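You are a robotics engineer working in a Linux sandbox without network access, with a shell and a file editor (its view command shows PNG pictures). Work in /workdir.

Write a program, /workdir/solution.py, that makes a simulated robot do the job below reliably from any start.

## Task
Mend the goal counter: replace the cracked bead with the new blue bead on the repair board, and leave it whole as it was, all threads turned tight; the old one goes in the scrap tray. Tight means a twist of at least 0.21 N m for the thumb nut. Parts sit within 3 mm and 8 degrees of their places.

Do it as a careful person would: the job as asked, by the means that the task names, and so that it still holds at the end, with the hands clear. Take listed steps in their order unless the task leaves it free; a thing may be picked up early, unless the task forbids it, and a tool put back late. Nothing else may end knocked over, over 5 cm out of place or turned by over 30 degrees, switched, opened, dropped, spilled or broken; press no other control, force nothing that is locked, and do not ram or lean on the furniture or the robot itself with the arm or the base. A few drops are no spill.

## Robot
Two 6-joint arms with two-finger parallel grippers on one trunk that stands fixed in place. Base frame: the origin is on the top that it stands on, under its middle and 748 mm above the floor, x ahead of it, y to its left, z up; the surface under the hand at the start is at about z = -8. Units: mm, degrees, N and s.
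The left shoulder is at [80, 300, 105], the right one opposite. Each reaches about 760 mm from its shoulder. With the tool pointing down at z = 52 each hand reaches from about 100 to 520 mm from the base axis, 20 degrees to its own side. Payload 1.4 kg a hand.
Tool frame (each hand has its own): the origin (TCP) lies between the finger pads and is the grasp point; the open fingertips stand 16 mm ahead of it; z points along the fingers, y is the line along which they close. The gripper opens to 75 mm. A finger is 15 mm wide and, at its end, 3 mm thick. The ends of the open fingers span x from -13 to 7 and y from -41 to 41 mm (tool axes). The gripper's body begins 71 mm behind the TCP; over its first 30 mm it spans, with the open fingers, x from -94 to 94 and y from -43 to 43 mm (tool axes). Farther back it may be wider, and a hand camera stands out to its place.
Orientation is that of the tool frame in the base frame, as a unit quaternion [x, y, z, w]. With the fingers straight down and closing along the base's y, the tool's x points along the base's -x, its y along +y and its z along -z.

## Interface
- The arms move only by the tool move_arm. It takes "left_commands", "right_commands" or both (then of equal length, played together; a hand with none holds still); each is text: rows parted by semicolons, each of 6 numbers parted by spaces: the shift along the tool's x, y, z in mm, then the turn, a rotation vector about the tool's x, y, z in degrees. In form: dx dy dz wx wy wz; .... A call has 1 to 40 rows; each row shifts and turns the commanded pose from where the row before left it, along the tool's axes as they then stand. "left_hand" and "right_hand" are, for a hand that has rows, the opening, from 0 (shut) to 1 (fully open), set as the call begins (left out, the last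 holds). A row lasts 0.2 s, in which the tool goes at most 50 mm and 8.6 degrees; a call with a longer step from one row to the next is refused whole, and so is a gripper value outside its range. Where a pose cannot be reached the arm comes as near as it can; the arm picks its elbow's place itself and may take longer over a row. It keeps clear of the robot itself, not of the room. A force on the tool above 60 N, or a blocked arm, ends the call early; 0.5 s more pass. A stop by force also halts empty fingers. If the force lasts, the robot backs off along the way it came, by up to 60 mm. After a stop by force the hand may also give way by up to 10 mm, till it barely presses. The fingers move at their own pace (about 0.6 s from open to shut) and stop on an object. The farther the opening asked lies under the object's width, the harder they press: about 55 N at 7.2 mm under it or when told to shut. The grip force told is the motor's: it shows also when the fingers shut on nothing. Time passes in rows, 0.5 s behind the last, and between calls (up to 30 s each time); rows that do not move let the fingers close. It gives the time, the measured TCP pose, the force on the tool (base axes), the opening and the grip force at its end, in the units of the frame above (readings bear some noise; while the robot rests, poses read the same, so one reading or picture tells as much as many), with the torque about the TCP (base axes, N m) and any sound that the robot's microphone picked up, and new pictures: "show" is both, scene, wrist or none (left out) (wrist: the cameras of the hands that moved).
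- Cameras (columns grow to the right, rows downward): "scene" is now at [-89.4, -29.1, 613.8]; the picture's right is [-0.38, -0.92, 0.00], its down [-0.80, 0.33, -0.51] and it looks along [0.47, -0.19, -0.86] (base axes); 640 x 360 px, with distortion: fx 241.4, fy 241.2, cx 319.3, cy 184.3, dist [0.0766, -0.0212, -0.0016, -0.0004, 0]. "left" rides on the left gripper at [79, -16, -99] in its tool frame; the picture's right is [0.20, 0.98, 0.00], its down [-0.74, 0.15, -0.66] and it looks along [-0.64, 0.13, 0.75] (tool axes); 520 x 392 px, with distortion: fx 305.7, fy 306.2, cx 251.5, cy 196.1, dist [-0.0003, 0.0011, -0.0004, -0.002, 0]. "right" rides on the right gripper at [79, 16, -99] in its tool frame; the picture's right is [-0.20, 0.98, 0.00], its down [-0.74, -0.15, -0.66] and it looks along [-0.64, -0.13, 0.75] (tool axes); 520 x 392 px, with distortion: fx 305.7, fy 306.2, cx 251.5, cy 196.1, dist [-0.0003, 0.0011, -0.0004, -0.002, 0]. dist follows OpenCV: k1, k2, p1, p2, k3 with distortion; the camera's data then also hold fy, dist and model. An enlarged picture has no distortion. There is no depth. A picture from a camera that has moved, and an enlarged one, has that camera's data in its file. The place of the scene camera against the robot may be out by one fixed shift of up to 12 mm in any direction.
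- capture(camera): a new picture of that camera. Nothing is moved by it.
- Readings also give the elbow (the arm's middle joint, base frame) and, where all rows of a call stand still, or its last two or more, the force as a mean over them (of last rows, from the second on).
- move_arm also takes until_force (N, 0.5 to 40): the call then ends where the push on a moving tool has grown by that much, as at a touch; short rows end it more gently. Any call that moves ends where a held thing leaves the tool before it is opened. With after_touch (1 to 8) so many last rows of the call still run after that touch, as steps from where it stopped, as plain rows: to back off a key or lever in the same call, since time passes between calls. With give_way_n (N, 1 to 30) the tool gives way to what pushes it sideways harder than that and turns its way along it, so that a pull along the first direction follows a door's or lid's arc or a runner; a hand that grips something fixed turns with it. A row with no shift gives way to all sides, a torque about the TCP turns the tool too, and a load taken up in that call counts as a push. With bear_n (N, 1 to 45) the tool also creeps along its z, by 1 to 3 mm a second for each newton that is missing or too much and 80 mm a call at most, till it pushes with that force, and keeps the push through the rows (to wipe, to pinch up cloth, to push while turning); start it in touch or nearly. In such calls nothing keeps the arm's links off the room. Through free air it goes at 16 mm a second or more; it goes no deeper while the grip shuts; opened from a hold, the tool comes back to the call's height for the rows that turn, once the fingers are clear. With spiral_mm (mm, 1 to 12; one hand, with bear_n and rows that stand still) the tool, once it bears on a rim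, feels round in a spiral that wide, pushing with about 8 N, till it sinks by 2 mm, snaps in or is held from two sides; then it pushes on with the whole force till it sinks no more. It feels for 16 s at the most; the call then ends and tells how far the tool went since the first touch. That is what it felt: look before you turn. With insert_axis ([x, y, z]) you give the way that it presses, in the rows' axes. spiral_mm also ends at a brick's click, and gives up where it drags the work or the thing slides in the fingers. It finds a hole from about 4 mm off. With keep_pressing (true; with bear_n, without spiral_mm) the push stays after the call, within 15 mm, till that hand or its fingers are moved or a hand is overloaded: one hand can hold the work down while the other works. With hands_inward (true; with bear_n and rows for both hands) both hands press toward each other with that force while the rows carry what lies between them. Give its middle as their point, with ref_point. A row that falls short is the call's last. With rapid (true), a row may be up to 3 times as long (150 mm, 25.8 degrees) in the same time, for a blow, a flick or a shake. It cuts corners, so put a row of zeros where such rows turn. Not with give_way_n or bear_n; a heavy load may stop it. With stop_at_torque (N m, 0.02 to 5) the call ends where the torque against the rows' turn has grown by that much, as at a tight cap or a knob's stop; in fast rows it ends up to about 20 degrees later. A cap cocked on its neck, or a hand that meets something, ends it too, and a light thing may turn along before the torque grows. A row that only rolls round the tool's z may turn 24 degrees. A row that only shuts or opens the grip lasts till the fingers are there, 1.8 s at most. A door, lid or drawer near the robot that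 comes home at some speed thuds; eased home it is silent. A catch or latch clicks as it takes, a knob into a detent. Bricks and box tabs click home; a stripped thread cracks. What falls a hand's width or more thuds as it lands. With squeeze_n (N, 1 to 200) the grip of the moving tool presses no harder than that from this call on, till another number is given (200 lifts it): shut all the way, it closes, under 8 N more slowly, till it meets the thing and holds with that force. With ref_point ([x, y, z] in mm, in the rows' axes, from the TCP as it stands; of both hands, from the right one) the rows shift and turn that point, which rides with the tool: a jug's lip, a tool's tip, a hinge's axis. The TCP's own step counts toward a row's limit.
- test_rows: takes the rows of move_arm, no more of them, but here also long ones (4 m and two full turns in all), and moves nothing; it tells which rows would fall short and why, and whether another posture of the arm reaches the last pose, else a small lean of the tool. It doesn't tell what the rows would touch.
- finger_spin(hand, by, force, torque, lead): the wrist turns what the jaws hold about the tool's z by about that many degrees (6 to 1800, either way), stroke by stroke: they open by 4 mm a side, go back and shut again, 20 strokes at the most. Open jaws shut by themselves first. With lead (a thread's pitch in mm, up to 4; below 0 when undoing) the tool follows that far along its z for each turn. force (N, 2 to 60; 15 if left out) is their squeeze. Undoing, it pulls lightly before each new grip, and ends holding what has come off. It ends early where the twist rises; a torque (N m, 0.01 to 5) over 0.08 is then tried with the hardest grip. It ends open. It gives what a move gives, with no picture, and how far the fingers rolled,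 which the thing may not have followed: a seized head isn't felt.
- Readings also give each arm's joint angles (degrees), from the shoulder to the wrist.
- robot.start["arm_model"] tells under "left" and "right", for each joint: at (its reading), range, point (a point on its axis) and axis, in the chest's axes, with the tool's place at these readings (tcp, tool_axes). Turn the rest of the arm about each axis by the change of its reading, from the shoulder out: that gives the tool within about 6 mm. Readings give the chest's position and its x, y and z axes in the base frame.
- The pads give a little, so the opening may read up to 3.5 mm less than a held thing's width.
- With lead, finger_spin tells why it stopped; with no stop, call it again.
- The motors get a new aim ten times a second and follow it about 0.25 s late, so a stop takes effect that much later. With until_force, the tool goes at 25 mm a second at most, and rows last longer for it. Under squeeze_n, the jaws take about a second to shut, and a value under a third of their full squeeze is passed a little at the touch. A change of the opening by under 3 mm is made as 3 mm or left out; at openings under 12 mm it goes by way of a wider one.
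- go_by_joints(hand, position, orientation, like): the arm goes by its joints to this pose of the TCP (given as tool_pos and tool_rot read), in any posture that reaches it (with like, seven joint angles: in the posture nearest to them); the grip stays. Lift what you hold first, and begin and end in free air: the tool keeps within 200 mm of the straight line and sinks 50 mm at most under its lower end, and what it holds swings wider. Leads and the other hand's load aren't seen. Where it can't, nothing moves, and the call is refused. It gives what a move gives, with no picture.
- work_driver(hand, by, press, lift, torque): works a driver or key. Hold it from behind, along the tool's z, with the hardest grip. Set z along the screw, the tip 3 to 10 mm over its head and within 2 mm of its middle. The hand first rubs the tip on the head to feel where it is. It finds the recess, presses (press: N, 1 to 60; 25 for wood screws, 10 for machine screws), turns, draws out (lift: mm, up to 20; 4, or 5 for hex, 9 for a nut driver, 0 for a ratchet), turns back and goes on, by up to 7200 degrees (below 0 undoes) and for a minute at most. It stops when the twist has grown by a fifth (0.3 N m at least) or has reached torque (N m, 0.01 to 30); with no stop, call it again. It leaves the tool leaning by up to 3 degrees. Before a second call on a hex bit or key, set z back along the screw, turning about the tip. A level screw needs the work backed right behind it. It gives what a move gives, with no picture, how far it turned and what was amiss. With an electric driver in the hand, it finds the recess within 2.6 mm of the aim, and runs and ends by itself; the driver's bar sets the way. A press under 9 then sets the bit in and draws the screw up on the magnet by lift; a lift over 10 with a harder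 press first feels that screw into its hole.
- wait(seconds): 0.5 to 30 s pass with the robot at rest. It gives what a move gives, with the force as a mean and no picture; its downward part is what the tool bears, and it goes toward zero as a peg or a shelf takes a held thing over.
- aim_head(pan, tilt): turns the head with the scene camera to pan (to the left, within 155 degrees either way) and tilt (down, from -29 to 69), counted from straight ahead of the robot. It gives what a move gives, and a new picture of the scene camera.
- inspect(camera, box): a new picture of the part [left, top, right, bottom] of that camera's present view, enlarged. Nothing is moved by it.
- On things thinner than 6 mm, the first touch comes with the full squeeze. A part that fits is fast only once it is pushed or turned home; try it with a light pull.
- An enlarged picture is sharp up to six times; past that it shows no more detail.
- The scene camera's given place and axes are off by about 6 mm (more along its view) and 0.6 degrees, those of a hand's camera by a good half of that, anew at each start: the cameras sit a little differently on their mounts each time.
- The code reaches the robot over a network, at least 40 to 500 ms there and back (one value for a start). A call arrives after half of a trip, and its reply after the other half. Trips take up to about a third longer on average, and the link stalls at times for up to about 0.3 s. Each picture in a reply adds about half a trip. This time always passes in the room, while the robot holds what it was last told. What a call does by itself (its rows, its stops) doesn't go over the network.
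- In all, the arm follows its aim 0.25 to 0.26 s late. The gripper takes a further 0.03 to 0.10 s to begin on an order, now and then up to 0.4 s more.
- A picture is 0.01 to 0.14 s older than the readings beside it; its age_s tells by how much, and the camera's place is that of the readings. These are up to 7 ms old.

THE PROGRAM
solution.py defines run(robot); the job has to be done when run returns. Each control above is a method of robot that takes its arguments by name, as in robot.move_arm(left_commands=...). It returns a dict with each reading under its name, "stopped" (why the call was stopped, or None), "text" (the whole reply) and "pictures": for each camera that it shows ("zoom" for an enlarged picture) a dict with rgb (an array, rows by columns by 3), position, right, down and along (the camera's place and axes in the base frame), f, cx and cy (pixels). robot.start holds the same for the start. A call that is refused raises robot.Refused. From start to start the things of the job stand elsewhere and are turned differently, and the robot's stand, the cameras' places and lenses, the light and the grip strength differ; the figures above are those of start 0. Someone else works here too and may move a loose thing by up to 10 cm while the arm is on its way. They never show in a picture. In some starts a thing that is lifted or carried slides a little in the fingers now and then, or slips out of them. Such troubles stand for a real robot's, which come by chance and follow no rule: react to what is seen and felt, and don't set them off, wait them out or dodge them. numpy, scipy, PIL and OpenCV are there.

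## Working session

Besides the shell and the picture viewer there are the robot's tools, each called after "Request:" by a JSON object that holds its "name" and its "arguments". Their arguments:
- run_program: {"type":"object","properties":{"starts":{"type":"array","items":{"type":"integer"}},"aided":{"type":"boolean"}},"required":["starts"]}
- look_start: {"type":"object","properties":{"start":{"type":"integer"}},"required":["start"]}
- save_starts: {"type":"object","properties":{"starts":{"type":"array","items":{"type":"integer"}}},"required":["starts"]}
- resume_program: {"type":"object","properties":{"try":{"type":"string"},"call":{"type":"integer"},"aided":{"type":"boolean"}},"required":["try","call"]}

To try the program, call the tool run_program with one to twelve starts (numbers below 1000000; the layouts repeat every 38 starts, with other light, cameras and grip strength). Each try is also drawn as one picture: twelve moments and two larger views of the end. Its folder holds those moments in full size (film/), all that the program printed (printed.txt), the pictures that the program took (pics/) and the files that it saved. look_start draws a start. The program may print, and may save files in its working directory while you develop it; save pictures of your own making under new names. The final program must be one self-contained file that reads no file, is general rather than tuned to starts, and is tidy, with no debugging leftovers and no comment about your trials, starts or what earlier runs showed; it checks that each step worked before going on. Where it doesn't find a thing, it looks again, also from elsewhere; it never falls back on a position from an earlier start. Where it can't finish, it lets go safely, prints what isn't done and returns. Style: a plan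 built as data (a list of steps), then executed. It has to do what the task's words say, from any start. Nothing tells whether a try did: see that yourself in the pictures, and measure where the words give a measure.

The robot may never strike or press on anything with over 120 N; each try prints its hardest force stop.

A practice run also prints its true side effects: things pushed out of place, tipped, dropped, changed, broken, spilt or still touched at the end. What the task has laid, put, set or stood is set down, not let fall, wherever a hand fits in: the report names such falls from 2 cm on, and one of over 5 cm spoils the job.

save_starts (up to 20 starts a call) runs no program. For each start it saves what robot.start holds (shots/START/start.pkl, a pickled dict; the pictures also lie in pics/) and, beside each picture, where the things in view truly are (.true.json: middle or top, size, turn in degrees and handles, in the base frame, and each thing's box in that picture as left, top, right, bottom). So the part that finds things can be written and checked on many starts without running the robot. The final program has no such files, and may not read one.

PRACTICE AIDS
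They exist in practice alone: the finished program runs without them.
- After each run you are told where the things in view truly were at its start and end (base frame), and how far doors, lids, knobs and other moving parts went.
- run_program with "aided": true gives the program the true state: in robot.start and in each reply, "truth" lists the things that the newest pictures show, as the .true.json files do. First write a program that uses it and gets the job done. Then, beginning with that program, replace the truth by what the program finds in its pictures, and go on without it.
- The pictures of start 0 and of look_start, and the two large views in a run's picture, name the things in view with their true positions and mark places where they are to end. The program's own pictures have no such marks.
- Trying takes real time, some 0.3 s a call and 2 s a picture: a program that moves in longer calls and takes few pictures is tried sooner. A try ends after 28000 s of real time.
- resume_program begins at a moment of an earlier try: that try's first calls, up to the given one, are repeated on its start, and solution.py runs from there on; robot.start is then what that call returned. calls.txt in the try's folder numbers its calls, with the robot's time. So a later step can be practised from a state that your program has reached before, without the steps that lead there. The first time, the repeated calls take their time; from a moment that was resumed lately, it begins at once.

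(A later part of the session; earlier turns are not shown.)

```bash
cd /workdir && wc -l src/*.py && cat src/a_geom.py src/b_vision.py
```

```text
  116 src/a_geom.py
  220 src/b_vision.py
   50 src/c_models.py
  135 src/d_arm.py
  138 src/e_hand.py
  233 src/f_bench.py
   69 src/g_planner.py
  442 src/h_job.py
   53 src/i_plan.py
 1456 total
"""Mend the goal counter: swap its cracked bead for the new one and close it up again.

Everything is measured in the board frame: the origin lies on the board under the
rod, y points from the rod to the post, z up. Lengths are mm, angles degrees.
"""
from collections import namedtuple
from copy import copy
from itertools import islice, product

import cv2
import numpy as np
from scipy.spatial import ConvexHull
from scipy.spatial.transform import Rotation


class Trouble(Exception):
    """A step did not work out."""


# ---------------------------------------------------------------- geometry

def turn(vector):
    return Rotation.from_rotvec(np.radians(vector)).as_matrix()


def turn_of(R):
    return np.degrees(Rotation.from_matrix(R).as_rotvec())


def pose(R=np.eye(3), p=(0, 0, 0)):
    T = np.eye(4)
    T[:3, :3], T[:3, 3] = R, p
    return T


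def shift(x=0.0, y=0.0, z=0.0):
    return pose(p=(x, y, z))


def spin(yaw, about=(0, 0, 0)):
    """A turn round the vertical through a point."""
    R = turn([0, 0, yaw])
    return pose(R, about - R @ about)


def step(x):
    """The pose of a shift and a rotation vector."""
    return pose(turn(x[3:]), x[:3])


def step_of(T):
    return np.r_[T[:3, 3], turn_of(T[:3, :3])]


def inv(T):
    return pose(T[:3, :3].T, -T[:3, :3].T @ T[:3, 3])


def apply(T, points):
    return np.asarray(points, float) @ T[:3, :3].T + T[:3, 3]


def carry_steps(T):
    """Maps a small step in the frame T to the same motion in the frame that T is given in."""
    R = T[:3, :3]
    return np.block([[R, np.radians(np.cross(T[:3, 3], R.T).T)], [np.zeros((3, 3)), R]])


def blend(A, B, t):
    R = A[:3, :3] @ turn(t * turn_of(A[:3, :3].T @ B[:3, :3]))
    return pose(R, A[:3, 3] + t * (B[:3, 3] - A[:3, 3]))


def unit(v):
    return v / (np.linalg.norm(v, axis=-1, keepdims=True) + 1e-12)


def bearing(v):
    return np.degrees(np.arctan2(v[1], v[0]))


def wrap(angle, period=360):
    return (angle + period / 2) % period - period / 2


def lean_of(T):
    return np.degrees(np.arccos(np.clip(T[2, 2], -1, 1)))


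def attitude(yaw, tilt):
    """Fingers down, tipped forward by tilt toward the bearing yaw; they close level."""
    return turn([0, 0, yaw]) @ turn([0, 180 - tilt, 0])


def yaw_tilt(T):
    yaw = wrap(bearing(T[:3, 1]) - 90)
    ahead = turn([0, 0, -yaw]) @ T[:3, 2]
    return yaw, np.degrees(np.arctan2(ahead[0], -ahead[2]))


def block(xs, ys, zs):
    return np.array(list(product(xs, ys, zs)), float)


def segment_gap(point, a, b):
    t = np.clip((point - a) @ (b - a) / ((b - a) @ (b - a)), 0, 1)
    return np.linalg.norm(a + t * (b - a) - point)


def eased(length):
    """Shares of a way of so many full steps, with a soft start and end."""
    n = int(length) + 3
    speed = np.minimum(np.minimum(np.arange(n) + 0.7, n - 0.3 - np.arange(n)), 2.7)
    return np.cumsum(speed) / speed.sum()


# ---------------------------------------------------------------- fitting shapes to pictures

class Shape:
    """Points on a thing's edges, and the convex solids that can hide them."""

    def __init__(self):
        self.points, self.tangents, self.walls, self.solids = [], [], [], []

    def solid(self, corners):
        self.solids.append(np.unique(ConvexHull(corners).equations.round(4), axis=0))
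        return self

    def line(self, a, b, n):
        a, b = np.array(a, float), np.array(b, float)
        self.points.append(a + np.outer((np.arange(n) + 1) / (n + 1), b - a))
        self.tangents.append(np.tile(unit(b - a), (n, 1)))
        return self

    def box(self, xs, ys, zs, n=(14, 18, 5)):
        for i, j in product((0, 1), repeat=2):
            self.line((xs[0], ys[i], zs[j]), (xs[1], ys[i], zs[j]), n[0])
            self.line((xs[i], ys[0], zs[j]), (xs[i], ys[1], zs[j]), n[1])
            self.line((xs[i], ys[j], zs[0]), (xs[i], ys[j], zs[1]), n[2])
        return self.solid(block(xs, ys, zs))

    def ring(self, r, z, at=(0, 0), n=36):
        a = np.arange(n) * 2 * np.pi / n
        self.points.append(np.c_[at[0] + r * np.cos(a), at[1] + r * np.sin(a), 0 * a + z])
        self.tangents.append(np.c_[-np.sin(a), np.cos(a), 0 * a])
        return self

    def lathe(self, profile, at=(0, 0), n=36, m=5):
        """An upright round solid, from (radius, height) pairs."""
        for r, z in profile:
            self.ring(r, z, at, n)
        for (r0, z0), (r1, z1) in zip(profile, profile[1:]):
            if r0 == r1:
                self.walls.append((np.array(at, float), r0, np.linspace(z0, z1, m + 2)[1:-1]))
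        return self.solid(np.vstack(self.points[-len(profile):]))

    def add(self, other, scale=1.0, T=np.eye(4)):
        """Take in another shape, which stands upright at T."""
        R, p = T[:3, :3], T[:3, 3]
        self.points += [apply(T, scale * points) for points in other.points]
        self.tangents += [tangents @ R.T for tangents in other.tangents]
        self.walls += [(scale * R[:2, :2] @ at + p[:2], scale * r, scale * z + p[2]) for at, r, z in other.walls]
        self.solids += [faces * [1, 1, 1, scale] @ inv(T) for faces in other.solids]
        return self

    def edges(self, eye):
        points, tangents = list(self.points), list(self.tangents)
        for at, r, z in self.walls:
            d = eye[:2] - at
            for sign in (1, -1):
                a = np.arctan2(d[1], d[0]) + sign * np.arccos(min(1, r / np.hypot(*d)))
                points.append(np.c_[np.tile(at + [r * np.cos(a), r * np.sin(a)], (len(z), 1)), z])
                tangents.append(np.tile([0, 0, 1.0], (len(z), 1)))
        return np.vstack(points), np.vstack(tangents)

    def hides(self, eye, points, grow=-0.08):
        hidden = np.zeros(len(points), bool)
        for faces in self.solids:
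            slope = (points - eye) @ faces[:, :3].T
            cut = (grow - faces[:, :3] @ eye - faces[:, 3]) / np.where(abs(slope) < 1e-9, 1e-9, slope)
            hidden |= np.where(slope < 0, cut, 0).max(1) < np.where(slope >= 0, cut, 1).min(1)
        return hidden


Fit = namedtuple("Fit", "T ways weight quality count")


class View:
    """An undistorted picture. Poses of things are given in the camera's frame."""

    def __init__(self, picture):
        self.f = np.array([picture["f"], picture.get("fy", picture["f"])])
        self.c = np.array([picture["cx"], picture["cy"]]) - 0.5
        axes = np.c_[picture["right"], picture["down"], picture["along"]]
        self.T = pose(turn(turn_of(axes)), picture["position"])
        self.rgb = np.ascontiguousarray(picture["rgb"])
        self.size = np.array(self.rgb.shape[1::-1])
        if "dist" in picture:
            K = np.array([[self.f[0], 0, self.c[0]], [0, self.f[1], self.c[1]], [0, 0, 1]])
            maps = cv2.initUndistortRectifyMap(K, np.array(picture["dist"], float), None, K,
                                               self.rgb.shape[1::-1], cv2.CV_32FC1)
            self.rgb = cv2.remap(self.rgb, *maps, cv2.INTER_CUBIC, borderMode=cv2.BORDER_REPLICATE)
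        self.image = cv2.GaussianBlur(20 * np.sqrt(self.rgb.astype(np.float32) + 20), (0, 0), 0.8)
        gx, gy = (cv2.Scharr(self.image, -1, *order, scale=1 / 32) for order in ((1, 0), (0, 1)))
        xx, yy, xy = (cv2.GaussianBlur(v.sum(2), (0, 0), 1.0) for v in (gx * gx, gy * gy, gx * gy))
        self.grain = cv2.GaussianBlur(np.dstack([xx - yy, 2 * xy]) / (xx + yy + 40)[..., None], (0, 0), 1.0)
        self.screens = []

    def pixels(self, points):
        return self.c + self.f * points[..., :2] / np.maximum(points[..., 2:], 1)

    def ray(self, uv):
        return np.r_[(uv - self.c) / self.f, 1]

    def inside(self, uv, margin=3):
        return ((uv > margin) & (uv < self.size - 1 - margin)).all(-1)

    def frame(self, points, least):
        """A box of the picture's own shape round the points, and at least that share of it."""
        uv = self.pixels(points).clip(0, self.size)
        half = self.size / 2 * np.clip((np.ptp(uv, axis=0) / self.size).max() + 0.04, least, 1)
        middle = np.clip((uv.min(0) + uv.max(0)) / 2, half, self.size - half)
        return [int(round(v)) for v in (*(middle - half), *(middle + half))]

    def behind(self, shape, T, grow):
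        """The same view, with one more thing that hides others."""
        view = copy(self)
        view.screens = self.screens + [(shape, T, grow)]
        return view

    def shows(self, points, margin=3):
        """Which points lie in the picture, with none of the screens (shape, pose, growth) before them."""
        ok = (points[:, 2] > 20) & self.inside(self.pixels(points), margin)
        for shape, T, grow in self.screens:
            ok[ok] = ~shape.hides(inv(T)[:3, 3], apply(inv(T), points[ok]), grow)
        return ok

    def outline(self, shape, T, margin=3):
        """The visible edge points: pixels, normals, and how a step of the shape moves the pixels."""
        eye, R = inv(T)[:3, 3], T[:3, :3]
        points, tangents = shape.edges(eye)
        ok = self.shows(apply(T, points), margin)
        ok[ok] = ~shape.hides(eye, points[ok])
        points, seen = points[ok], apply(T, points[ok])
        slope = (R[None, :2] - (seen[:, :2] / seen[:, 2:])[:, :, None] * R[2]) * (self.f / seen[:, 2:])[:, :, None]
        along = unit(np.einsum("nij,nj->ni", slope, tangents[ok]))
        motion = np.concatenate([slope, np.radians(np.cross(points[:, None], slope))], axis=2)
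        return self.pixels(seen), np.c_[-along[:, 1], along[:, 0]], motion

    def votes(self, uv, normals, reach):
        """How well the picture's grain follows the edges, for every shift within reach."""
        straight, slanted = (np.pad(self.grain[..., i], 2 * reach) for i in (0, 1))
        total = np.zeros((2 * reach + 1,) * 2, np.float32)
        ok = self.inside(uv, 1 - reach)
        for (u, v), (a, b) in zip(np.rint(uv[ok]).astype(int) + reach, normals[ok].astype(np.float32)):
            window = np.s_[v:v + 2 * reach + 1, u:u + 2 * reach + 1]
            total += (a * a - b * b) * straight[window] + 2 * a * b * slanted[window]
        return total

    def seek(self, uv, normals, reach):
        """The distance to the likeliest edge along each normal, and that edge's clearness."""
        steps = np.arange(-int(reach) - 3, int(reach) + 4, dtype=np.float32)
        profile = 0
        for side in range(-2, 3):
            grid = (uv + side * normals[:, ::-1] * [1, -1])[:, None] + steps[:, None] * normals[:, None]
            profile = profile + cv2.remap(self.image, grid.astype(np.float32), None, cv2.INTER_LINEAR,
                                          borderMode=cv2.BORDER_REPLICATE) / 5
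        slope = np.linalg.norm(profile[:, 2:] - profile[:, :-2], axis=2) / 2
        a, b, c = slope[:, :-2], slope[:, 1:-1], slope[:, 2:]
        at = steps[2:-2] + (0.5 * (a - c) / np.minimum(a - 2 * b + c, -1e-3)).clip(-0.5, 0.5)
        clear = ((b >= a) & (b > c) & (b > 1.5)) * b * b / (b * b + 36)
        best = np.arange(len(uv)), (clear * np.exp(-(at / reach) ** 2)).argmax(1)
        return at[best], clear[best]

    def search(self, shape, T, slack):
        """Slide the outline over the picture; gives the best score and the amounts of slack it takes."""
        motion = self.outline(shape, T, -40)[2]
        if len(motion) < 8:
            return 0.0, np.zeros(slack.shape[1])
        spread = motion.mean(0) @ slack
        solve = spread.T @ np.linalg.inv(spread @ spread.T + np.eye(2))
        reach = int(np.clip(3.5 * np.linalg.norm(spread, 2), 4, 90))
        uv, normals, _ = self.outline(shape, T, -reach)
        grid = np.dstack(np.meshgrid(*[np.arange(-reach, reach + 1)] * 2)) @ solve.T
        score = self.votes(uv, normals, reach) / (1 + ((grid ** 2).sum(2) / 25) ** 2)
        return score.max(), grid[np.unravel_index(score.argmax(), score.shape)]

    def fit(self, shape, T0, slack, ways=None):
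        """Fit a shape near T0. The columns of slack are the steps by which it may well be off."""
        if ways is None:
            ways = self.search(shape, T0, slack)[1]
        prior = np.eye(len(ways))
        for reach in (7, 5, 4, 3, 2, 1.5, 1.5):
            uv, normals, motion = self.outline(shape, T0 @ step(slack @ ways))
            if len(uv) < 8:
                return Fit(T0, 0 * ways, 0 * prior, 0.0, 0)
            gap, clear = self.seek(uv, normals, reach)
            J, change = np.einsum("ni,nij->nj", normals, motion) @ slack, 0 * ways
            for _ in range(4):
                agree = clear / (1 + ((gap - J @ change) / (0.35 * reach)) ** 2) ** 2
                weight = J.T @ (J * agree[:, None])
                change = np.linalg.solve(weight + prior, J.T @ (agree * gap) - ways)
            ways = ways + change
        return Fit(T0 @ step(slack @ ways), ways, weight, agree.mean(), len(uv))

    def fit_best(self, shape, guesses, slack, keep=3):
        """Search from many guesses, each a pose and amounts of slack; fit the likeliest and give the best."""
        found = [(self.search(shape, T @ step(slack @ ways), slack), T, ways) for T, ways in guesses]
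        found.sort(key=lambda item: -item[0][0])
        return max((self.fit(shape, T, slack, ways + more) for (_, more), T, ways in found[:keep]),
                   key=lambda fit: fit.quality)

    def fit_widely(self, shape, T, slack, tries=24):
        spread = np.random.default_rng(0).normal(size=(tries, slack.shape[1])) * np.linspace(0, 1.6, tries)[:, None] ** 0.5
        return self.fit_best(shape, [(T, ways) for ways in spread], slack)

    def colours(self, points):
        uv = self.pixels(points).reshape(-1, points.shape[-2], 2).astype(np.float32)
        return cv2.remap(self.rgb, uv, None, cv2.INTER_LINEAR).reshape(points.shape).astype(float)


def blueness(rgb):
    rgb = rgb.astype(np.float32)
    return (rgb[..., 2] - np.maximum(rgb[..., 0], rgb[..., 1])) / (rgb[..., 2] + 30)


def redness(rgb):
    return (rgb[..., 0] - 2 * rgb[..., 1]) / (rgb[..., 0] + 20)


def peaks(score, apart, least):
    """The (column, row) of a map's local maxima, best first."""
    rows, columns = np.nonzero((score >= cv2.dilate(score, np.ones((apart, apart)))) & (score > least))
    return np.c_[columns, rows][np.argsort(-score[rows, columns])]
```

```bash
cd /workdir && cat src/c_models.py src/d_arm.py
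```

```text
# ---------------------------------------------------------------- what the things look like
# Sizes are nominal: all but the tray's and the gripper's are multiplied by the scale that is seen.

STACK_FOOT, ROD_TOP, NUT_SEAT, STUD_TOP, PIN_Y, PITCH = 22.0, 130.0, 143.85, 158.0, 29.0, 1.0
TRAY_FLOOR = 4.0
FULL_OPENING = 75.0
FINGER_CORNER = np.array([6.0, 0.0, 14.4])

# A part's origin is the foot of its bore. It is pinched at y = middle, with the fingers' corner pinch high.
Kind = namedtuple("Kind", "shape height width middle pinch squeeze")
BEAD = Kind(Shape().lathe([(10.4, 0), (13, 2.5), (13, 11.5), (10.4, 14)]).ring(5.75, 14, n=24),
            14, 26, 0, 2.8, 25)
BUMPER = Kind(Shape().lathe([(10.8, 0.3), (10.8, 8.7)]).ring(5.75, 9, n=24), 9, 22, 0, 2.0, 15)
BRACKET = Kind(Shape().box((-19.8, 19.8), (-17.7, 36.7), (0, 13.85)).ring(3.5, 13.85, n=12)
               .ring(3.5, 13.85, (0, PIN_Y), n=12), 14, 40, 9.5, 3.0, 35)
NUT = Kind(Shape().lathe([(7.6, 0), (7.6, 4.3)], m=2).lathe([(15, 4.3), (15, 12.95)], n=48).ring(3.3, 12.95, n=16),
           13, 30, 0, 3.8, 35)

NEST = Shape().box((-37.8, 37.8), (-35.6, 51.8), (0, 20))
FRAME = (Shape().box((-20.3, 20.3), (-18.5, 33), (0, 22.2)).box((-11.5, 11.5), (24, 33.75), (22.2, ROD_TOP), (8, 4, 36))
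         .lathe([(5, STACK_FOOT), (5, ROD_TOP)], n=16, m=40).lathe([(3, ROD_TOP), (3, STUD_TOP - 1)], n=12, m=16)
         .lathe([(3, ROD_TOP), (3, 140)], (0, PIN_Y), n=12, m=6))
PEGS = Shape()
for peg in product((-100, -170), (-70, 0, 70)):
    PEGS.lathe([(4, 0), (4, 10.5)], peg, n=8, m=3)
BOARD = Shape().box((-230, 230), (-150, 150), (-9, 0), (40, 26, 0))
TRAY = Shape().box((-48, 48), (-48, 48), (0, 20.5), (20, 20, 0))


def finger_outline(width):
    shape = Shape()
    for side in (1, -1):
        far = [(5.8, 0, 14.4), (-5.05, 0, 14.4), (-17.9, 0.1, 0.5), (-54.6, 2.6, -40)]
        near = [(5.8, 0, 14.4), (5.8, 2.83, 14.4), (6.1, 7.48, -12.75), (6, 24, -52)]
        for corners, counts in ((far, (6, 8, 24)), (near, (2, 16, 20))):
            corners = [(x, side * (width / 2 + y), z) for x, y, z in corners]
            for a, b, n in zip(corners, corners[1:], counts):
                shape.line(a, b, n)
    return shape


def gripper(width):
    """The fingers, the gripper's body and the wrist as solids in the tool frame."""
    shape = Shape().solid(block((-94, 8), (-48, 48), (-70, -260)))
    cuts = [(14.4, -5, 3), (0.5, -18, 5.5), (-13, -30, 7.5), (-52, -66, 24), (-70, -82, 24)]
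    for side, run in product((1, -1), (cuts[:3], cuts[2:])):
        shape.solid([(x, side * (width / 2 + y), z) for z, far, thick in run for x in (far, 6) for y in (0, thick)])
    return shape


# ---------------------------------------------------------------- the arm

class Chain:
    """The arm's kinematics, by the joint readings."""

    JOINTS = [0, 1, 3, 4, 5, 6]

    def __init__(self, start, side):
        model = start["arm_model"][side]
        chest = pose(np.array(start["chest axes"], float).T, start["chest position"])
        at, self.limits, points, axes = (np.array(model[key], float)[self.JOINTS]
                                         for key in ("at", "range", "point", "axis"))
        self.zero, self.points, self.axes = at, apply(chest, points), unit(axes @ chest[:3, :3].T)
        self.end = chest @ pose(turn(turn_of(np.array(model["tool_axes"]).T)), model["tcp"])

    def links(self, q):
        """The tool's pose, and a point on each joint's axis with that axis."""
        R, p, points, axes = np.eye(3), np.zeros(3), [], []
        for point, axis, bend in zip(self.points, self.axes, turn(self.axes * (q - self.zero)[:, None])):
            points.append(R @ point + p)
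            axes.append(R @ axis)
            R = R @ bend
            p = points[-1] - R @ point
        return pose(R, p) @ self.end, np.array(points), np.array(axes)

    def forward(self, q):
        return self.links(q)[0]

    def jacobian(self, q):
        """The tool's pose, and its step along its own axes for a degree of each joint."""
        T, points, axes = self.links(q)
        return T, np.vstack([(np.radians(np.cross(axes, T[:3, 3] - points)) @ T[:3, :3]).T, (axes @ T[:3, :3]).T])

    def spare(self, q):
        return min((q - self.limits[:, 0]).min(), (self.limits[:, 1] - q).min())

    def inverse(self, goal, q):
        weights = np.array([1, 1, 1, 3, 3, 3])
        for _ in range(25):
            T, J = self.jacobian(q)
            gap, J = weights * step_of(inv(T) @ goal), weights[:, None] * J
            if abs(gap).max() < 0.01:
                return q
            change = np.linalg.solve(J.T @ J + 1e-3 * np.eye(6), J.T @ gap)
            q = q + change * min(1, 25 / abs(change).max())
        return None


class Arm:
    """A soft arm with sticky joints: each joint is aimed past its goal by its sag and its friction."""

    BACKLASH = np.array([0.15, 0.02, 0.02, 0.02, 0.07, 0.03])

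    def __init__(self, robot, side):
        self.robot, self.side, self.chain = robot, side, Chain(robot.start, side)
        self.take(robot.start)
        self.aim = pose(attitude(*5 * np.round(np.array(yaw_tilt(self.read_pose)) / 5)), self.read_pose[:3, 3])
        self.drag = np.c_[np.zeros(6), [0.5, 0.9, 1.0, 0.8, 0.7, 0.7]]
        self.drag_doubt = np.tile(np.diag([0.7, 0.2]) ** 2, (6, 1, 1))
        self.lag = np.zeros(6)
        self.full_view = View(robot.start["pictures"][side])
        self.told_mount = inv(self.read_pose) @ self.full_view.T

    def read(self, name):
        return np.array(self.reply[self.side + "_" + name], float)

    def take(self, reply):
        """Keep a reply; the rounded joint readings are sharpened by the tool's pose."""
        self.reply = reply
        self.width = float(self.read("width"))
        self.read_pose = pose(Rotation.from_quat(self.read("tool_rot")).as_matrix(), self.read("tool_pos"))
        q = self.read("joint angles")[Chain.JOINTS]
        T, J = self.chain.jacobian(q)
        self.q = q + np.linalg.solve(J.T @ J + 0.5 * np.eye(6), J.T @ step_of(inv(T) @ self.read_pose))

    def send(self, aims, rest, opening=None, fingers_first=False, **options):
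        """Command joint aims, one a row, then rest for some rows."""
        rows = [np.zeros(6)] * 3 * fingers_first
        for goal in map(self.chain.forward, aims):
            whole, origin = step_of(inv(self.aim) @ goal), self.aim
            n = int(max(np.linalg.norm(whole[:3]) / 48, np.linalg.norm(whole[3:]) / 8.4)) + 1
            for i in range(n):
                last, self.aim = self.aim, blend(origin, goal, (i + 1) / n)
                rows.append(step_of(inv(last) @ self.aim))
        rows += [np.zeros(6)] * rest
        if opening is not None:
            options[self.side + "_hand"] = float(np.clip(opening / FULL_OPENING, 0, 1))
        for i in range(0, len(rows), 40):
            options[self.side + "_commands"] = "; ".join(" ".join("%.4f" % v for v in row) for row in rows[i:i + 40])
            self.take(self.robot.move_arm(**options))
            if self.reply["stopped"] or "out of reach" in self.reply["text"]:
                reason = self.reply["stopped"] or "out of reach"
                self.take(self.robot.wait(seconds=1))
                self.aim = self.chain.forward(self.q + self.drag[:, 0])
                self.drag_doubt[:, 0, 0] = 1.0
                raise Trouble("the arm stopped: %s" % reason)

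    def grip(self, opening, **options):
        """Move the fingers while the joints go slack."""
        self.send([self.q + self.drag[:, 0]], 5, opening, **options)

    def follow(self, path, free=True, rest=4, **options):
        """Go through joint readings. Where the tool ends in free air, the miss teaches the drag."""
        path = np.array(path)
        steps = np.diff(np.vstack([self.q, path]), axis=0)
        ways = np.sign(steps) * (abs(steps).sum(0) > 0.04)
        aims = path + self.drag[:, 0] + self.drag[:, 1] * ways
        self.send(aims, rest, **options)
        self.drag_doubt += np.diag([1, 0.3]) * 0.0005 * (1 + abs(steps).sum())
        last_run = (abs(steps) * np.cumprod((ways == ways[-1])[::-1], axis=0)[::-1]).sum(0)
        last_run = np.maximum(abs(ways[-1]) * last_run + ways[-1] * (self.q - path[-1]), 0)
        self.lag = np.clip(self.lag + ways[-1] * last_run, -self.BACKLASH, self.BACKLASH)
        for j in np.flatnonzero(free * (last_run > 0.12)):
            h, doubt = np.array([1, ways[-1, j]]), self.drag_doubt[j]
            gain = doubt @ h / (h @ doubt @ h + 0.12 ** 2)
            self.drag[j] += gain * (aims[-1, j] - self.q[j] - h @ self.drag[j])
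            doubt -= np.outer(gain, h @ doubt)
        self.drag[:, 1] = self.drag[:, 1].clip(0.2, 1.6)

    def rise(self):
        """Lift the hand straight up, tipping it outward as the wrist demands, and draw it in."""
        start, foot = self.read_pose, self.chain.points[0]
        out = bearing(start[:3, 3] - foot)
        lifted = pose(turn(turn([0, 0, out]) @ [0, -30, 0]) @ start[:3, :3], (*start[:2, 3], 245))
        drawn_in = pose(attitude(out, 40), (*(foot + turn([0, 0, out]) @ [260, 0, 0])[:2], 290))
        path = [self.q]
        for a, b in ((start, lifted), (lifted, drawn_in)):
            for t in eased(7):
                q = self.chain.inverse(blend(a, b, t), path[-1])
                if q is None:
                    raise Trouble("the arm can't rise")
                path.append(q.clip(*(self.chain.limits + [2.5, -2.5]).T))
        self.follow(path[1:])
```

```bash
cd /workdir && cat src/e_hand.py src/f_bench.py
```

```text
# ---------------------------------------------------------------- the working hand

class Hand:
    """The working arm and its camera, in the board frame.

    A Kalman filter learns from every look at the counter: the board's pose, the zero errors of the
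    joints, their passing errors, the gripper's seat on the wrist, and the size of the things.
    """

    BOARD, ZERO, PASSING, SEAT, SCALE = np.s_[0:6], np.s_[6:12], np.s_[12:18], np.s_[18:24], 24
    PASSING_ERROR = np.array([0.07, 0.05, 0.05, 0.08, 0.08, 0.15])

    def __init__(self, arm, board, scale):
        self.arm, self.robot, self.board, self.scale = arm, arm.robot, board, scale
        self.zero, self.passing, self.seat = np.zeros(6), np.zeros(6), np.eye(4)
        self.doubt = np.diag(np.r_[13, 13, 9, 0.5, 0.5, 2.5, 1.5, 1, 1, 3, 2, 2, self.PASSING_ERROR,
                                   1, 1, 1.5, 0.3, 0.3, 0.3, 0.03] ** 2)
        self.mount, self.seen_from = arm.told_mount, arm.q

    def at(self, q):
        return inv(self.board) @ self.arm.chain.forward(q + self.zero + self.passing) @ self.seat

    @property
    def tool(self):
        return self.at(self.arm.q - self.arm.lag)

    def joints(self, T, q=None):
        """The joint readings that put the tool at T; None where it can't be had."""
        error = self.zero + self.passing
        q = self.arm.chain.inverse(self.board @ T @ inv(self.seat), (self.arm.q if q is None else q) + error)
        return None if q is None or self.arm.chain.spare(q - error) < 3.5 else q - error

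    @property
    def foot(self):
        return apply(inv(self.board), self.arm.chain.points[0])

    def outward(self, point):
        return bearing(np.array(point[:2]) - self.foot[:2])

    # seeing

    def lose_board(self, guess):
        """The board has been moved on the table, to about that pose."""
        moved = inv(self.board) @ guess
        self.board = self.board @ shift(*moved[:2, 3]) @ spin(bearing(moved[:3, 0]))
        self.doubt += np.diag(np.r_[12, 12, 0.5, 0, 0, 3, np.zeros(19)] ** 2)

    def find_fingers(self):
        """Measure where the camera sits against the fingertips."""
        side = self.arm.side
        view = View(self.robot.capture(camera=side)["pictures"][side])
        fit = view.fit_widely(finger_outline(self.arm.width), inv(self.arm.told_mount), np.diag([3, 3, 3, 0.2, 0.2, 0.2]))
        self.mount = inv(fit.T)
        return fit.quality > 0.45

    def look(self, points=None):
        """A picture of the hand's camera, enlarged to the given points."""
        side, camera = self.arm.side, self.tool @ self.mount
        if points is None:
            view = View(self.robot.capture(camera=side)["pictures"][side])
        else:
            box = self.arm.full_view.frame(apply(inv(camera), points), 0.25)
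            view = View(self.robot.inspect(camera=side, box=box)["pictures"]["zoom"])
        view.T, view.screens = camera, [(gripper(self.arm.width), inv(self.mount), 1.0)]
        return view

    def locate(self, view, shape):
        """Fit a shape that stands at the origin, and learn from it if it fits."""
        kept = np.exp(-abs(self.arm.q - self.seen_from).sum() / 30 - 0.1)
        fade = np.r_[np.ones(12), [kept] * 6, np.ones(7)]
        drift = np.r_[0.2, 0.2, 0.03, 0.02, 0.02, 0.3, np.zeros(19)]
        drift[self.PASSING] = self.PASSING_ERROR * np.sqrt(1 - kept ** 2)
        self.doubt = self.doubt * np.outer(fade, fade) + np.diag(drift ** 2)
        self.passing, self.seen_from = kept * self.passing, self.arm.q
        tool, root = self.tool, np.linalg.cholesky(self.doubt)
        view.T = tool @ self.mount
        by_joints = -carry_steps(tool) @ self.arm.chain.jacobian(self.arm.q + self.zero)[1]
        effect = np.c_[np.eye(6), by_joints, by_joints, -carry_steps(tool), np.r_[view.T[:3, 3], 0, 0, 0]]
        slack = effect @ root
        fit = (view.fit_widely if np.linalg.norm(slack[:3]) > 5 else view.fit)(shape, inv(view.T), slack)
        if fit.quality < 0.15 or fit.count < 60:
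            return False
        change = root @ fit.ways
        self.board, self.seat = self.board @ step(change[self.BOARD]), self.seat @ step(change[self.SEAT])
        self.zero, self.passing = self.zero + change[self.ZERO], self.passing + change[self.PASSING]
        self.scale *= 1 + change[self.SCALE]
        self.doubt = root @ np.linalg.solve(np.eye(25) + 0.25 * fit.weight, root.T) + np.diag((0.03 * change) ** 2)
        view.T = self.tool @ self.mount
        return True

    # moving

    def trace(self, poses):
        path = [self.arm.q]
        for T in poses:
            path.append(self.joints(T, path[-1]))
            if path[-1] is None:
                raise Trouble("the arm can't get there")
        path = np.array(path[1:])
        return path + self.arm.BACKLASH * np.sign(np.diff(np.vstack([self.arm.q - self.arm.lag, path]), axis=0))

    def glide(self, goal, pace=10, **options):
        """Go straight to a pose, at about pace mm a row."""
        start = self.tool
        gap = step_of(inv(start) @ goal)
        length = np.hypot(np.linalg.norm(gap[:3]), 4 * np.linalg.norm(gap[3:])) / pace
        self.arm.follow(self.trace([blend(start, goal, t) for t in eased(length)]), **options)

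    def lift(self, height, **options):
        self.glide(shift(z=height) @ self.tool, **options)

    def wiggle(self, goal, radius):
        """Circle level round a pose, outward and in again."""
        t = np.linspace(0, 1, 25)[1:]
        circle = radius * np.minimum(0.25 + t, 5 * (1 - t)) * np.exp(6j * np.pi * t)
        self.arm.follow(self.trace([shift(c.real, c.imag) @ goal for c in circle]), free=False, rest=2)

    def trim(self, goal, within, tries=8):
        """Nudge a few joints at a time, till the fingertips are within so many mm (level, upright) of goal."""
        allowed, extra = np.array([within[0], within[0], within[1], 1.2, 1.2, 1.0]), np.zeros(6)
        for _ in range(tries):
            tool = self.tool
            to_tip = carry_steps(shift(*-apply(tool, (0, 0, 12))) @ tool) / allowed[:, None]
            gap = to_tip @ step_of(inv(tool) @ goal)
            if max(np.hypot(*gap[:2]), *abs(gap[2:])) < 1:
                return True
            J, before, choices = to_tip @ self.arm.chain.jacobian(self.arm.q + self.zero)[1], self.arm.q, []
            for used in list(product((0, 1), repeat=6))[1:]:
                change = np.linalg.lstsq(J * used, gap, rcond=None)[0] * used
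                choices.append((((gap - J @ change) ** 2).sum() + ((0.07 * J * used) ** 2).sum(), change))
            change = min(choices, key=lambda choice: choice[0])[1]
            way = np.sign(change)
            change += way * (self.arm.BACKLASH + extra) - abs(way) * self.arm.lag
            self.arm.follow([before + change])
            extra = np.where(way * (self.arm.q - before) < 0.04, extra + 0.1 * abs(way), 0)
        return False


# ---------------------------------------------------------------- the things on the bench

class Part:
    """where is rod (rise above its seat), board or tray (T in the board frame), hand (T in the tool frame) or lost."""

    def __init__(self, name, kind, paint, seat=None):
        self.name, self.kind, self.paint, self.seat = name, kind, paint, seat
        self.where, self.rise, self.T = "lost" if seat is None else "rod", 0.0, None


# Whether a colour may be that paint, beside the colour of the ground round it.
PAINTS = {
    "blue": lambda own, ground: blueness(own) > 0.2,
    "faded": lambda own, ground: own[2] > 0.8 * own[0],
    "white": lambda own, ground: blueness(own) < 0.2 and own[2] > 1.15 * ground[2],
    "black": lambda own, ground: blueness(own) < 0.2 and own[0] < 0.7 * ground[0],
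    "brass": lambda own, ground: own[2] < 0.65 * own[0],
}


class Bench:
    """What is known of the things, and the looks that keep it true."""

    def __init__(self, robot):
        self.robot, self.hand, self.head, self.scene_view, self.tray = robot, None, None, None, None
        self.arms = [Arm(robot, side) for side in ("left", "right")]
        self.beads = [Part("blue bead", BEAD, "blue", STACK_FOOT + BUMPER.height + i * BEAD.height) for i in range(5)]
        self.nut, self.new_bead, self.cracked = Part("thumb nut", NUT, "brass", NUT_SEAT), Part("new bead", BEAD, "blue"), None
        self.parts = [Part("lower bumper", BUMPER, "black", STACK_FOOT), *self.beads,
                      Part("bumper", BUMPER, "black", self.beads[-1].seat + BEAD.height),
                      Part("end bracket", BRACKET, "black", ROD_TOP), self.nut, self.new_bead]

    @property
    def scale(self):
        return self.hand.scale if self.hand else 1.0

    @property
    def held(self):
        return next((part for part in self.parts if part.where == "hand"), None)

    def shape(self, part):
        return Shape().add(part.kind.shape, self.scale)

    def place(self, part):
        if part.where == "rod":
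            return shift(z=part.seat * self.scale + part.rise)
        return self.hand.tool @ part.T if part.where == "hand" else part.T

    def middle(self, part, T=None):
        centre = self.scale * np.array([0, part.kind.middle, part.kind.height / 2])
        return apply(self.place(part) if T is None else T, centre)

    def counter(self, but=None):
        shape = Shape().add(FRAME, self.scale)
        for part in self.parts:
            if part.where == "rod" and part is not but:
                shape.add(part.kind.shape, self.scale, self.place(part))
        return shape

    def fixtures(self, but=None):
        return self.counter(but).add(NEST, self.scale).add(PEGS, self.scale)

    def obstacles(self, but=None):
        """Points on everything that the hand has to keep clear of."""
        shape = self.fixtures(but)
        if self.tray is not None:
            shape.add(TRAY, 1.04, self.tray)
        for part in self.parts:
            if part.where in ("board", "tray") and part is not but:
                shape.add(part.kind.shape, self.scale, part.T)
        points = shape.edges(np.array([0, -1000.0, 0]))[0]
        return points[np.unique(points // 5, axis=0, return_index=True)[1]]

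    # the head's camera

    def head_zoom(self, points):
        """An enlarged picture round points that are given in the camera's frame."""
        box = self.scene_view.frame(points, 1 / 6)
        return View(self.robot.inspect(camera="scene", box=box)["pictures"]["zoom"])

    def find_counter(self):
        """Try the counter's shape on the blue spots in view, and put the nearer arm to work."""
        for pan in (None, 30, -25, 5, 55):
            reply = self.robot.capture(camera="scene") if pan is None else self.robot.aim_head(pan=pan, tilt=52)
            view = self.scene_view = View(reply["pictures"]["scene"])
            eye, blue = view.T[:3, 3], cv2.GaussianBlur(blueness(view.rgb), (0, 0), 2)
            rays = [view.T[:3, :3] @ view.ray(uv)
                    for uv in peaks(blue - cv2.GaussianBlur(blue, (0, 0), 7).clip(-0.1), 25, 0.1)]
            spots = [(eye + ray * (60 - eye[2]) / ray[2]) * [1, 1, 0] for ray in rays if ray[2] < 0]
            for spot in [p for p in spots if 100 < p[0] < 550 and abs(p[1]) < 700][:5]:
                zoom = self.head_zoom(apply(inv(view.T), spot + block((-70, 70), (-70, 70), (0, 170))))
                guesses = [(inv(zoom.T) @ pose(turn([0, 0, yaw]), eye + (spot - eye) / size), np.zeros(6))
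                           for yaw in range(-180, 1, 12) for size in (0.94, 1, 1.06)]
                fit = zoom.fit_best(self.fixtures(), guesses, np.diag([15, 15, 15, 0.4, 0.4, 5]))
                if fit.quality > 0.22 and fit.count > 200:
                    return self.take_board(zoom.T, fit.T)
        raise Trouble("the counter is not to be seen")

    def take_board(self, camera, seen):
        """The board lies about level with the robot's foot, which tells its size from its distance."""
        self.head = inv(pose(seen[:3, :3], seen[:3, 3] / self.scale))
        if self.hand:
            self.hand.lose_board(camera @ seen)
            return
        scale = (4 - camera[2, 3]) / (camera[2, :3] @ seen[:3, 3])
        board = camera @ pose(seen[:3, :3], scale * seen[:3, 3])
        arm = min(self.arms, key=lambda arm: np.linalg.norm(arm.chain.points[0] - apply(board, (-40, 0, 0))))
        self.hand = Hand(arm, board, scale)

    def head_views(self):
        """Enlarged pictures that cover the board and the table round it."""
        camera = pose(self.head[:3, :3], self.scale * self.head[:3, 3])
        for x, y in ((-130, -40), (130, -40), (-130, 130), (130, 130), (-130, -210), (130, -210), (-350, 0), (350, 0)):
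            view = self.head_zoom(apply(inv(camera), block((x - 120, x + 120), (y - 95, y + 95), (0,))))
            view.T = camera
            yield view

    # the hand's camera

    def look(self, points=None):
        view = self.hand.look(points)
        if self.held:
            self.see_held(view)
        return view

    def see_held(self, view):
        """Measure how the part sits in the fingers; from then on it hides what lies behind it."""
        part, mount = self.held, self.hand.mount
        slack = np.diag([0.5, 1.5, 1.5, 3, 0.5, 0.5 if part.kind is BRACKET else 0])
        fit = view.fit(self.shape(part), inv(mount) @ part.T, slack)
        if fit.quality < 0.25:
            fit = view.fit_widely(self.shape(part), inv(mount) @ part.T, slack * [1, 2.5, 2.5, 4, 1, 1])
        if fit.quality < 0.15:
            raise Trouble("the %s is not to be made out in the fingers" % part.name)
        part.T = mount @ fit.T
        view.screens.append((self.shape(part), fit.T, 1.0))

    def see_counter(self, lowest=0.0, but=None):
        """Look at the counter from that height up, and set the hand's whereabouts by it."""
        foot = block((-40, 40), (-38, 54), (0, 20)) if lowest == 0 else block((-20, 20), (-20, 37), (lowest,))
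        view = self.look(self.scale * np.vstack([foot, block((-22, 22), (-20, 37), (190 if self.held else 165,))]))
        if not self.get_bearings(view, but):
            self.hand.lose_board(self.hand.board)
            view = self.look()
            if not self.get_bearings(view, but):
                self.head = None
                raise Trouble("the counter is not as it should be")
        return view

    def get_bearings(self, view, but=None):
        """Set the hand's whereabouts by what the view shows of the board and the counter, but for one part."""
        rest = view if but is None else view.behind(self.shape(but), inv(view.T) @ self.place(but), 1.5)
        found = self.hand.locate(rest, self.fixtures(but).add(BOARD, self.scale))
        view.T = self.hand.tool @ self.hand.mount
        return found

    def see_on_rod(self, view, part):
        """Measure how high a part sits over its seat."""
        view = view.behind(self.counter(part), inv(view.T), -0.3)
        fit = view.fit(self.shape(part), inv(view.T) @ self.place(part), np.diag([0.3, 0.3, 1.2, 0.3, 0.3, 0.5]))
        if fit.quality > 0.15:
            part.rise = (view.T @ fit.T)[2, 3] - part.seat * self.scale
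        return fit.quality > 0.15

    def frame_lift(self, part):
        """How far the counter has come up out of its nest along with the held part."""
        z = part.seat * self.scale
        view = self.look(block((-24, 24), (-22, 40), (z - 45, max(z + 35, 140))))
        fit = view.fit(self.counter(), inv(view.T) @ shift(z=3), np.diag([0.7, 0.7, 3, 0.3, 0.3, 0.5]))
        return (view.T @ fit.T)[2, 3]

    def see_lying(self, part, slack):
        """Measure anew where a loose part lies, within a few times slack of where it was."""
        view = self.look()
        self.get_bearings(view)
        ways = np.diag([slack, slack, 1.5, 0.3, 0.3, 3 if part.kind is BRACKET else 0])
        fit = view.behind(self.fixtures(), inv(view.T), 2).fit_widely(self.shape(part), inv(view.T) @ part.T, ways, 8)
        if fit.quality < 0.2 or not self.painted(view, part, fit.T):
            part.where = "lost"
            self.spot_part(view, part)
            raise Trouble("the %s is not where it was" % part.name)
        part.T = view.T @ fit.T

    # looking for things

    def painted(self, view, part, T):
        ring = np.exp(2j * np.pi * np.arange(16) / 16) * part.kind.width / 2
        own, ground = (np.median(view.colours(apply(T, self.scale * np.c_[r * ring.real, r * ring.imag, [z] * 16])), axis=0)
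                       for r, z in ((0.7, 0.85 * part.kind.height), (2.2, 0)))
        return PAINTS[part.paint](own, ground)

    def ground(self, view, z):
        """The view as a map from above, 3 mm a cell: the cells' places, their colours, and which are seen."""
        places = np.dstack([*np.meshgrid(np.arange(-480, 480, 3.0), np.arange(-330, 220, 3.0)), np.full((184, 320), z)])
        points = apply(inv(view.T), places)
        return places, view.colours(points), view.shows(points.reshape(-1, 3)).reshape(places.shape[:2])

    def spot_part(self, view, part):
        """Try a lost part's shape on the patches that stand out from the ground."""
        view = view.behind(self.fixtures(), inv(view.T), 1)
        places, colours, seen = self.ground(view, 0.6 * part.kind.height)
        odd = np.linalg.norm(colours - cv2.medianBlur(colours.astype(np.uint8), 31), axis=2).clip(0, 90) * seen
        size = part.kind.width / 9
        odd = cv2.GaussianBlur(odd, (0, 0), size) - cv2.GaussianBlur(odd, (0, 0), 2.5 * size)
        others = [self.middle(other) for other in self.parts if other.where in ("board", "tray")]
        yaws, found = range(0, 360, 15) if part.kind is BRACKET else [0], []
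        for column, row in peaks(odd * seen, 9, 4)[:10]:
            spot = places[row, column] * [1, 1, 0]
            guesses = [(inv(view.T) @ pose(turn([0, 0, yaw]), spot) @ shift(y=-part.kind.middle), np.zeros(6)) for yaw in yaws]
            fit = view.fit_best(self.shape(part), guesses, np.diag([6, 6, 1.5, 0.3, 0.3, 6 * (len(yaws) > 1)]))
            apart = all(np.linalg.norm(self.middle(part, view.T @ fit.T) - other) > 18 for other in others)
            if fit.quality > 0.3 and fit.count > 40 and apart and self.painted(view, part, fit.T):
                found.append(fit)
        if found:
            part.where, part.T = "board", view.T @ max(found, key=lambda fit: fit.quality).T
        return bool(found)

    def spot_tray(self, view):
        view = view.behind(self.fixtures(), inv(view.T), 1)
        places, colours, seen = self.ground(view, 12)
        red = cv2.GaussianBlur(((redness(colours) > 0.05) & seen).astype(float), (0, 0), 10)
        for column, row in peaks(red - cv2.GaussianBlur(red, (0, 0), 20), 15, 0.1)[:3]:
            guesses = [(inv(view.T) @ pose(turn([0, 0, yaw]), places[row, column] * [1, 1, 0]), np.zeros(6))
                       for yaw in range(0, 90, 9)]
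            fit = view.fit_best(TRAY, guesses, np.diag([8, 8, 3, 0.3, 0.3, 4]))
            floor = apply(fit.T, block(range(-36, 37, 12), range(-36, 37, 12), (12,)))
            floor = floor[view.shows(floor)]
            if fit.quality > 0.2 and len(floor) > 15 and np.mean(redness(view.colours(floor)) > 0.05) > 0.7:
                self.tray = shift(z=-(view.T @ fit.T)[2, 3]) @ view.T @ fit.T
                return True
        return False
```

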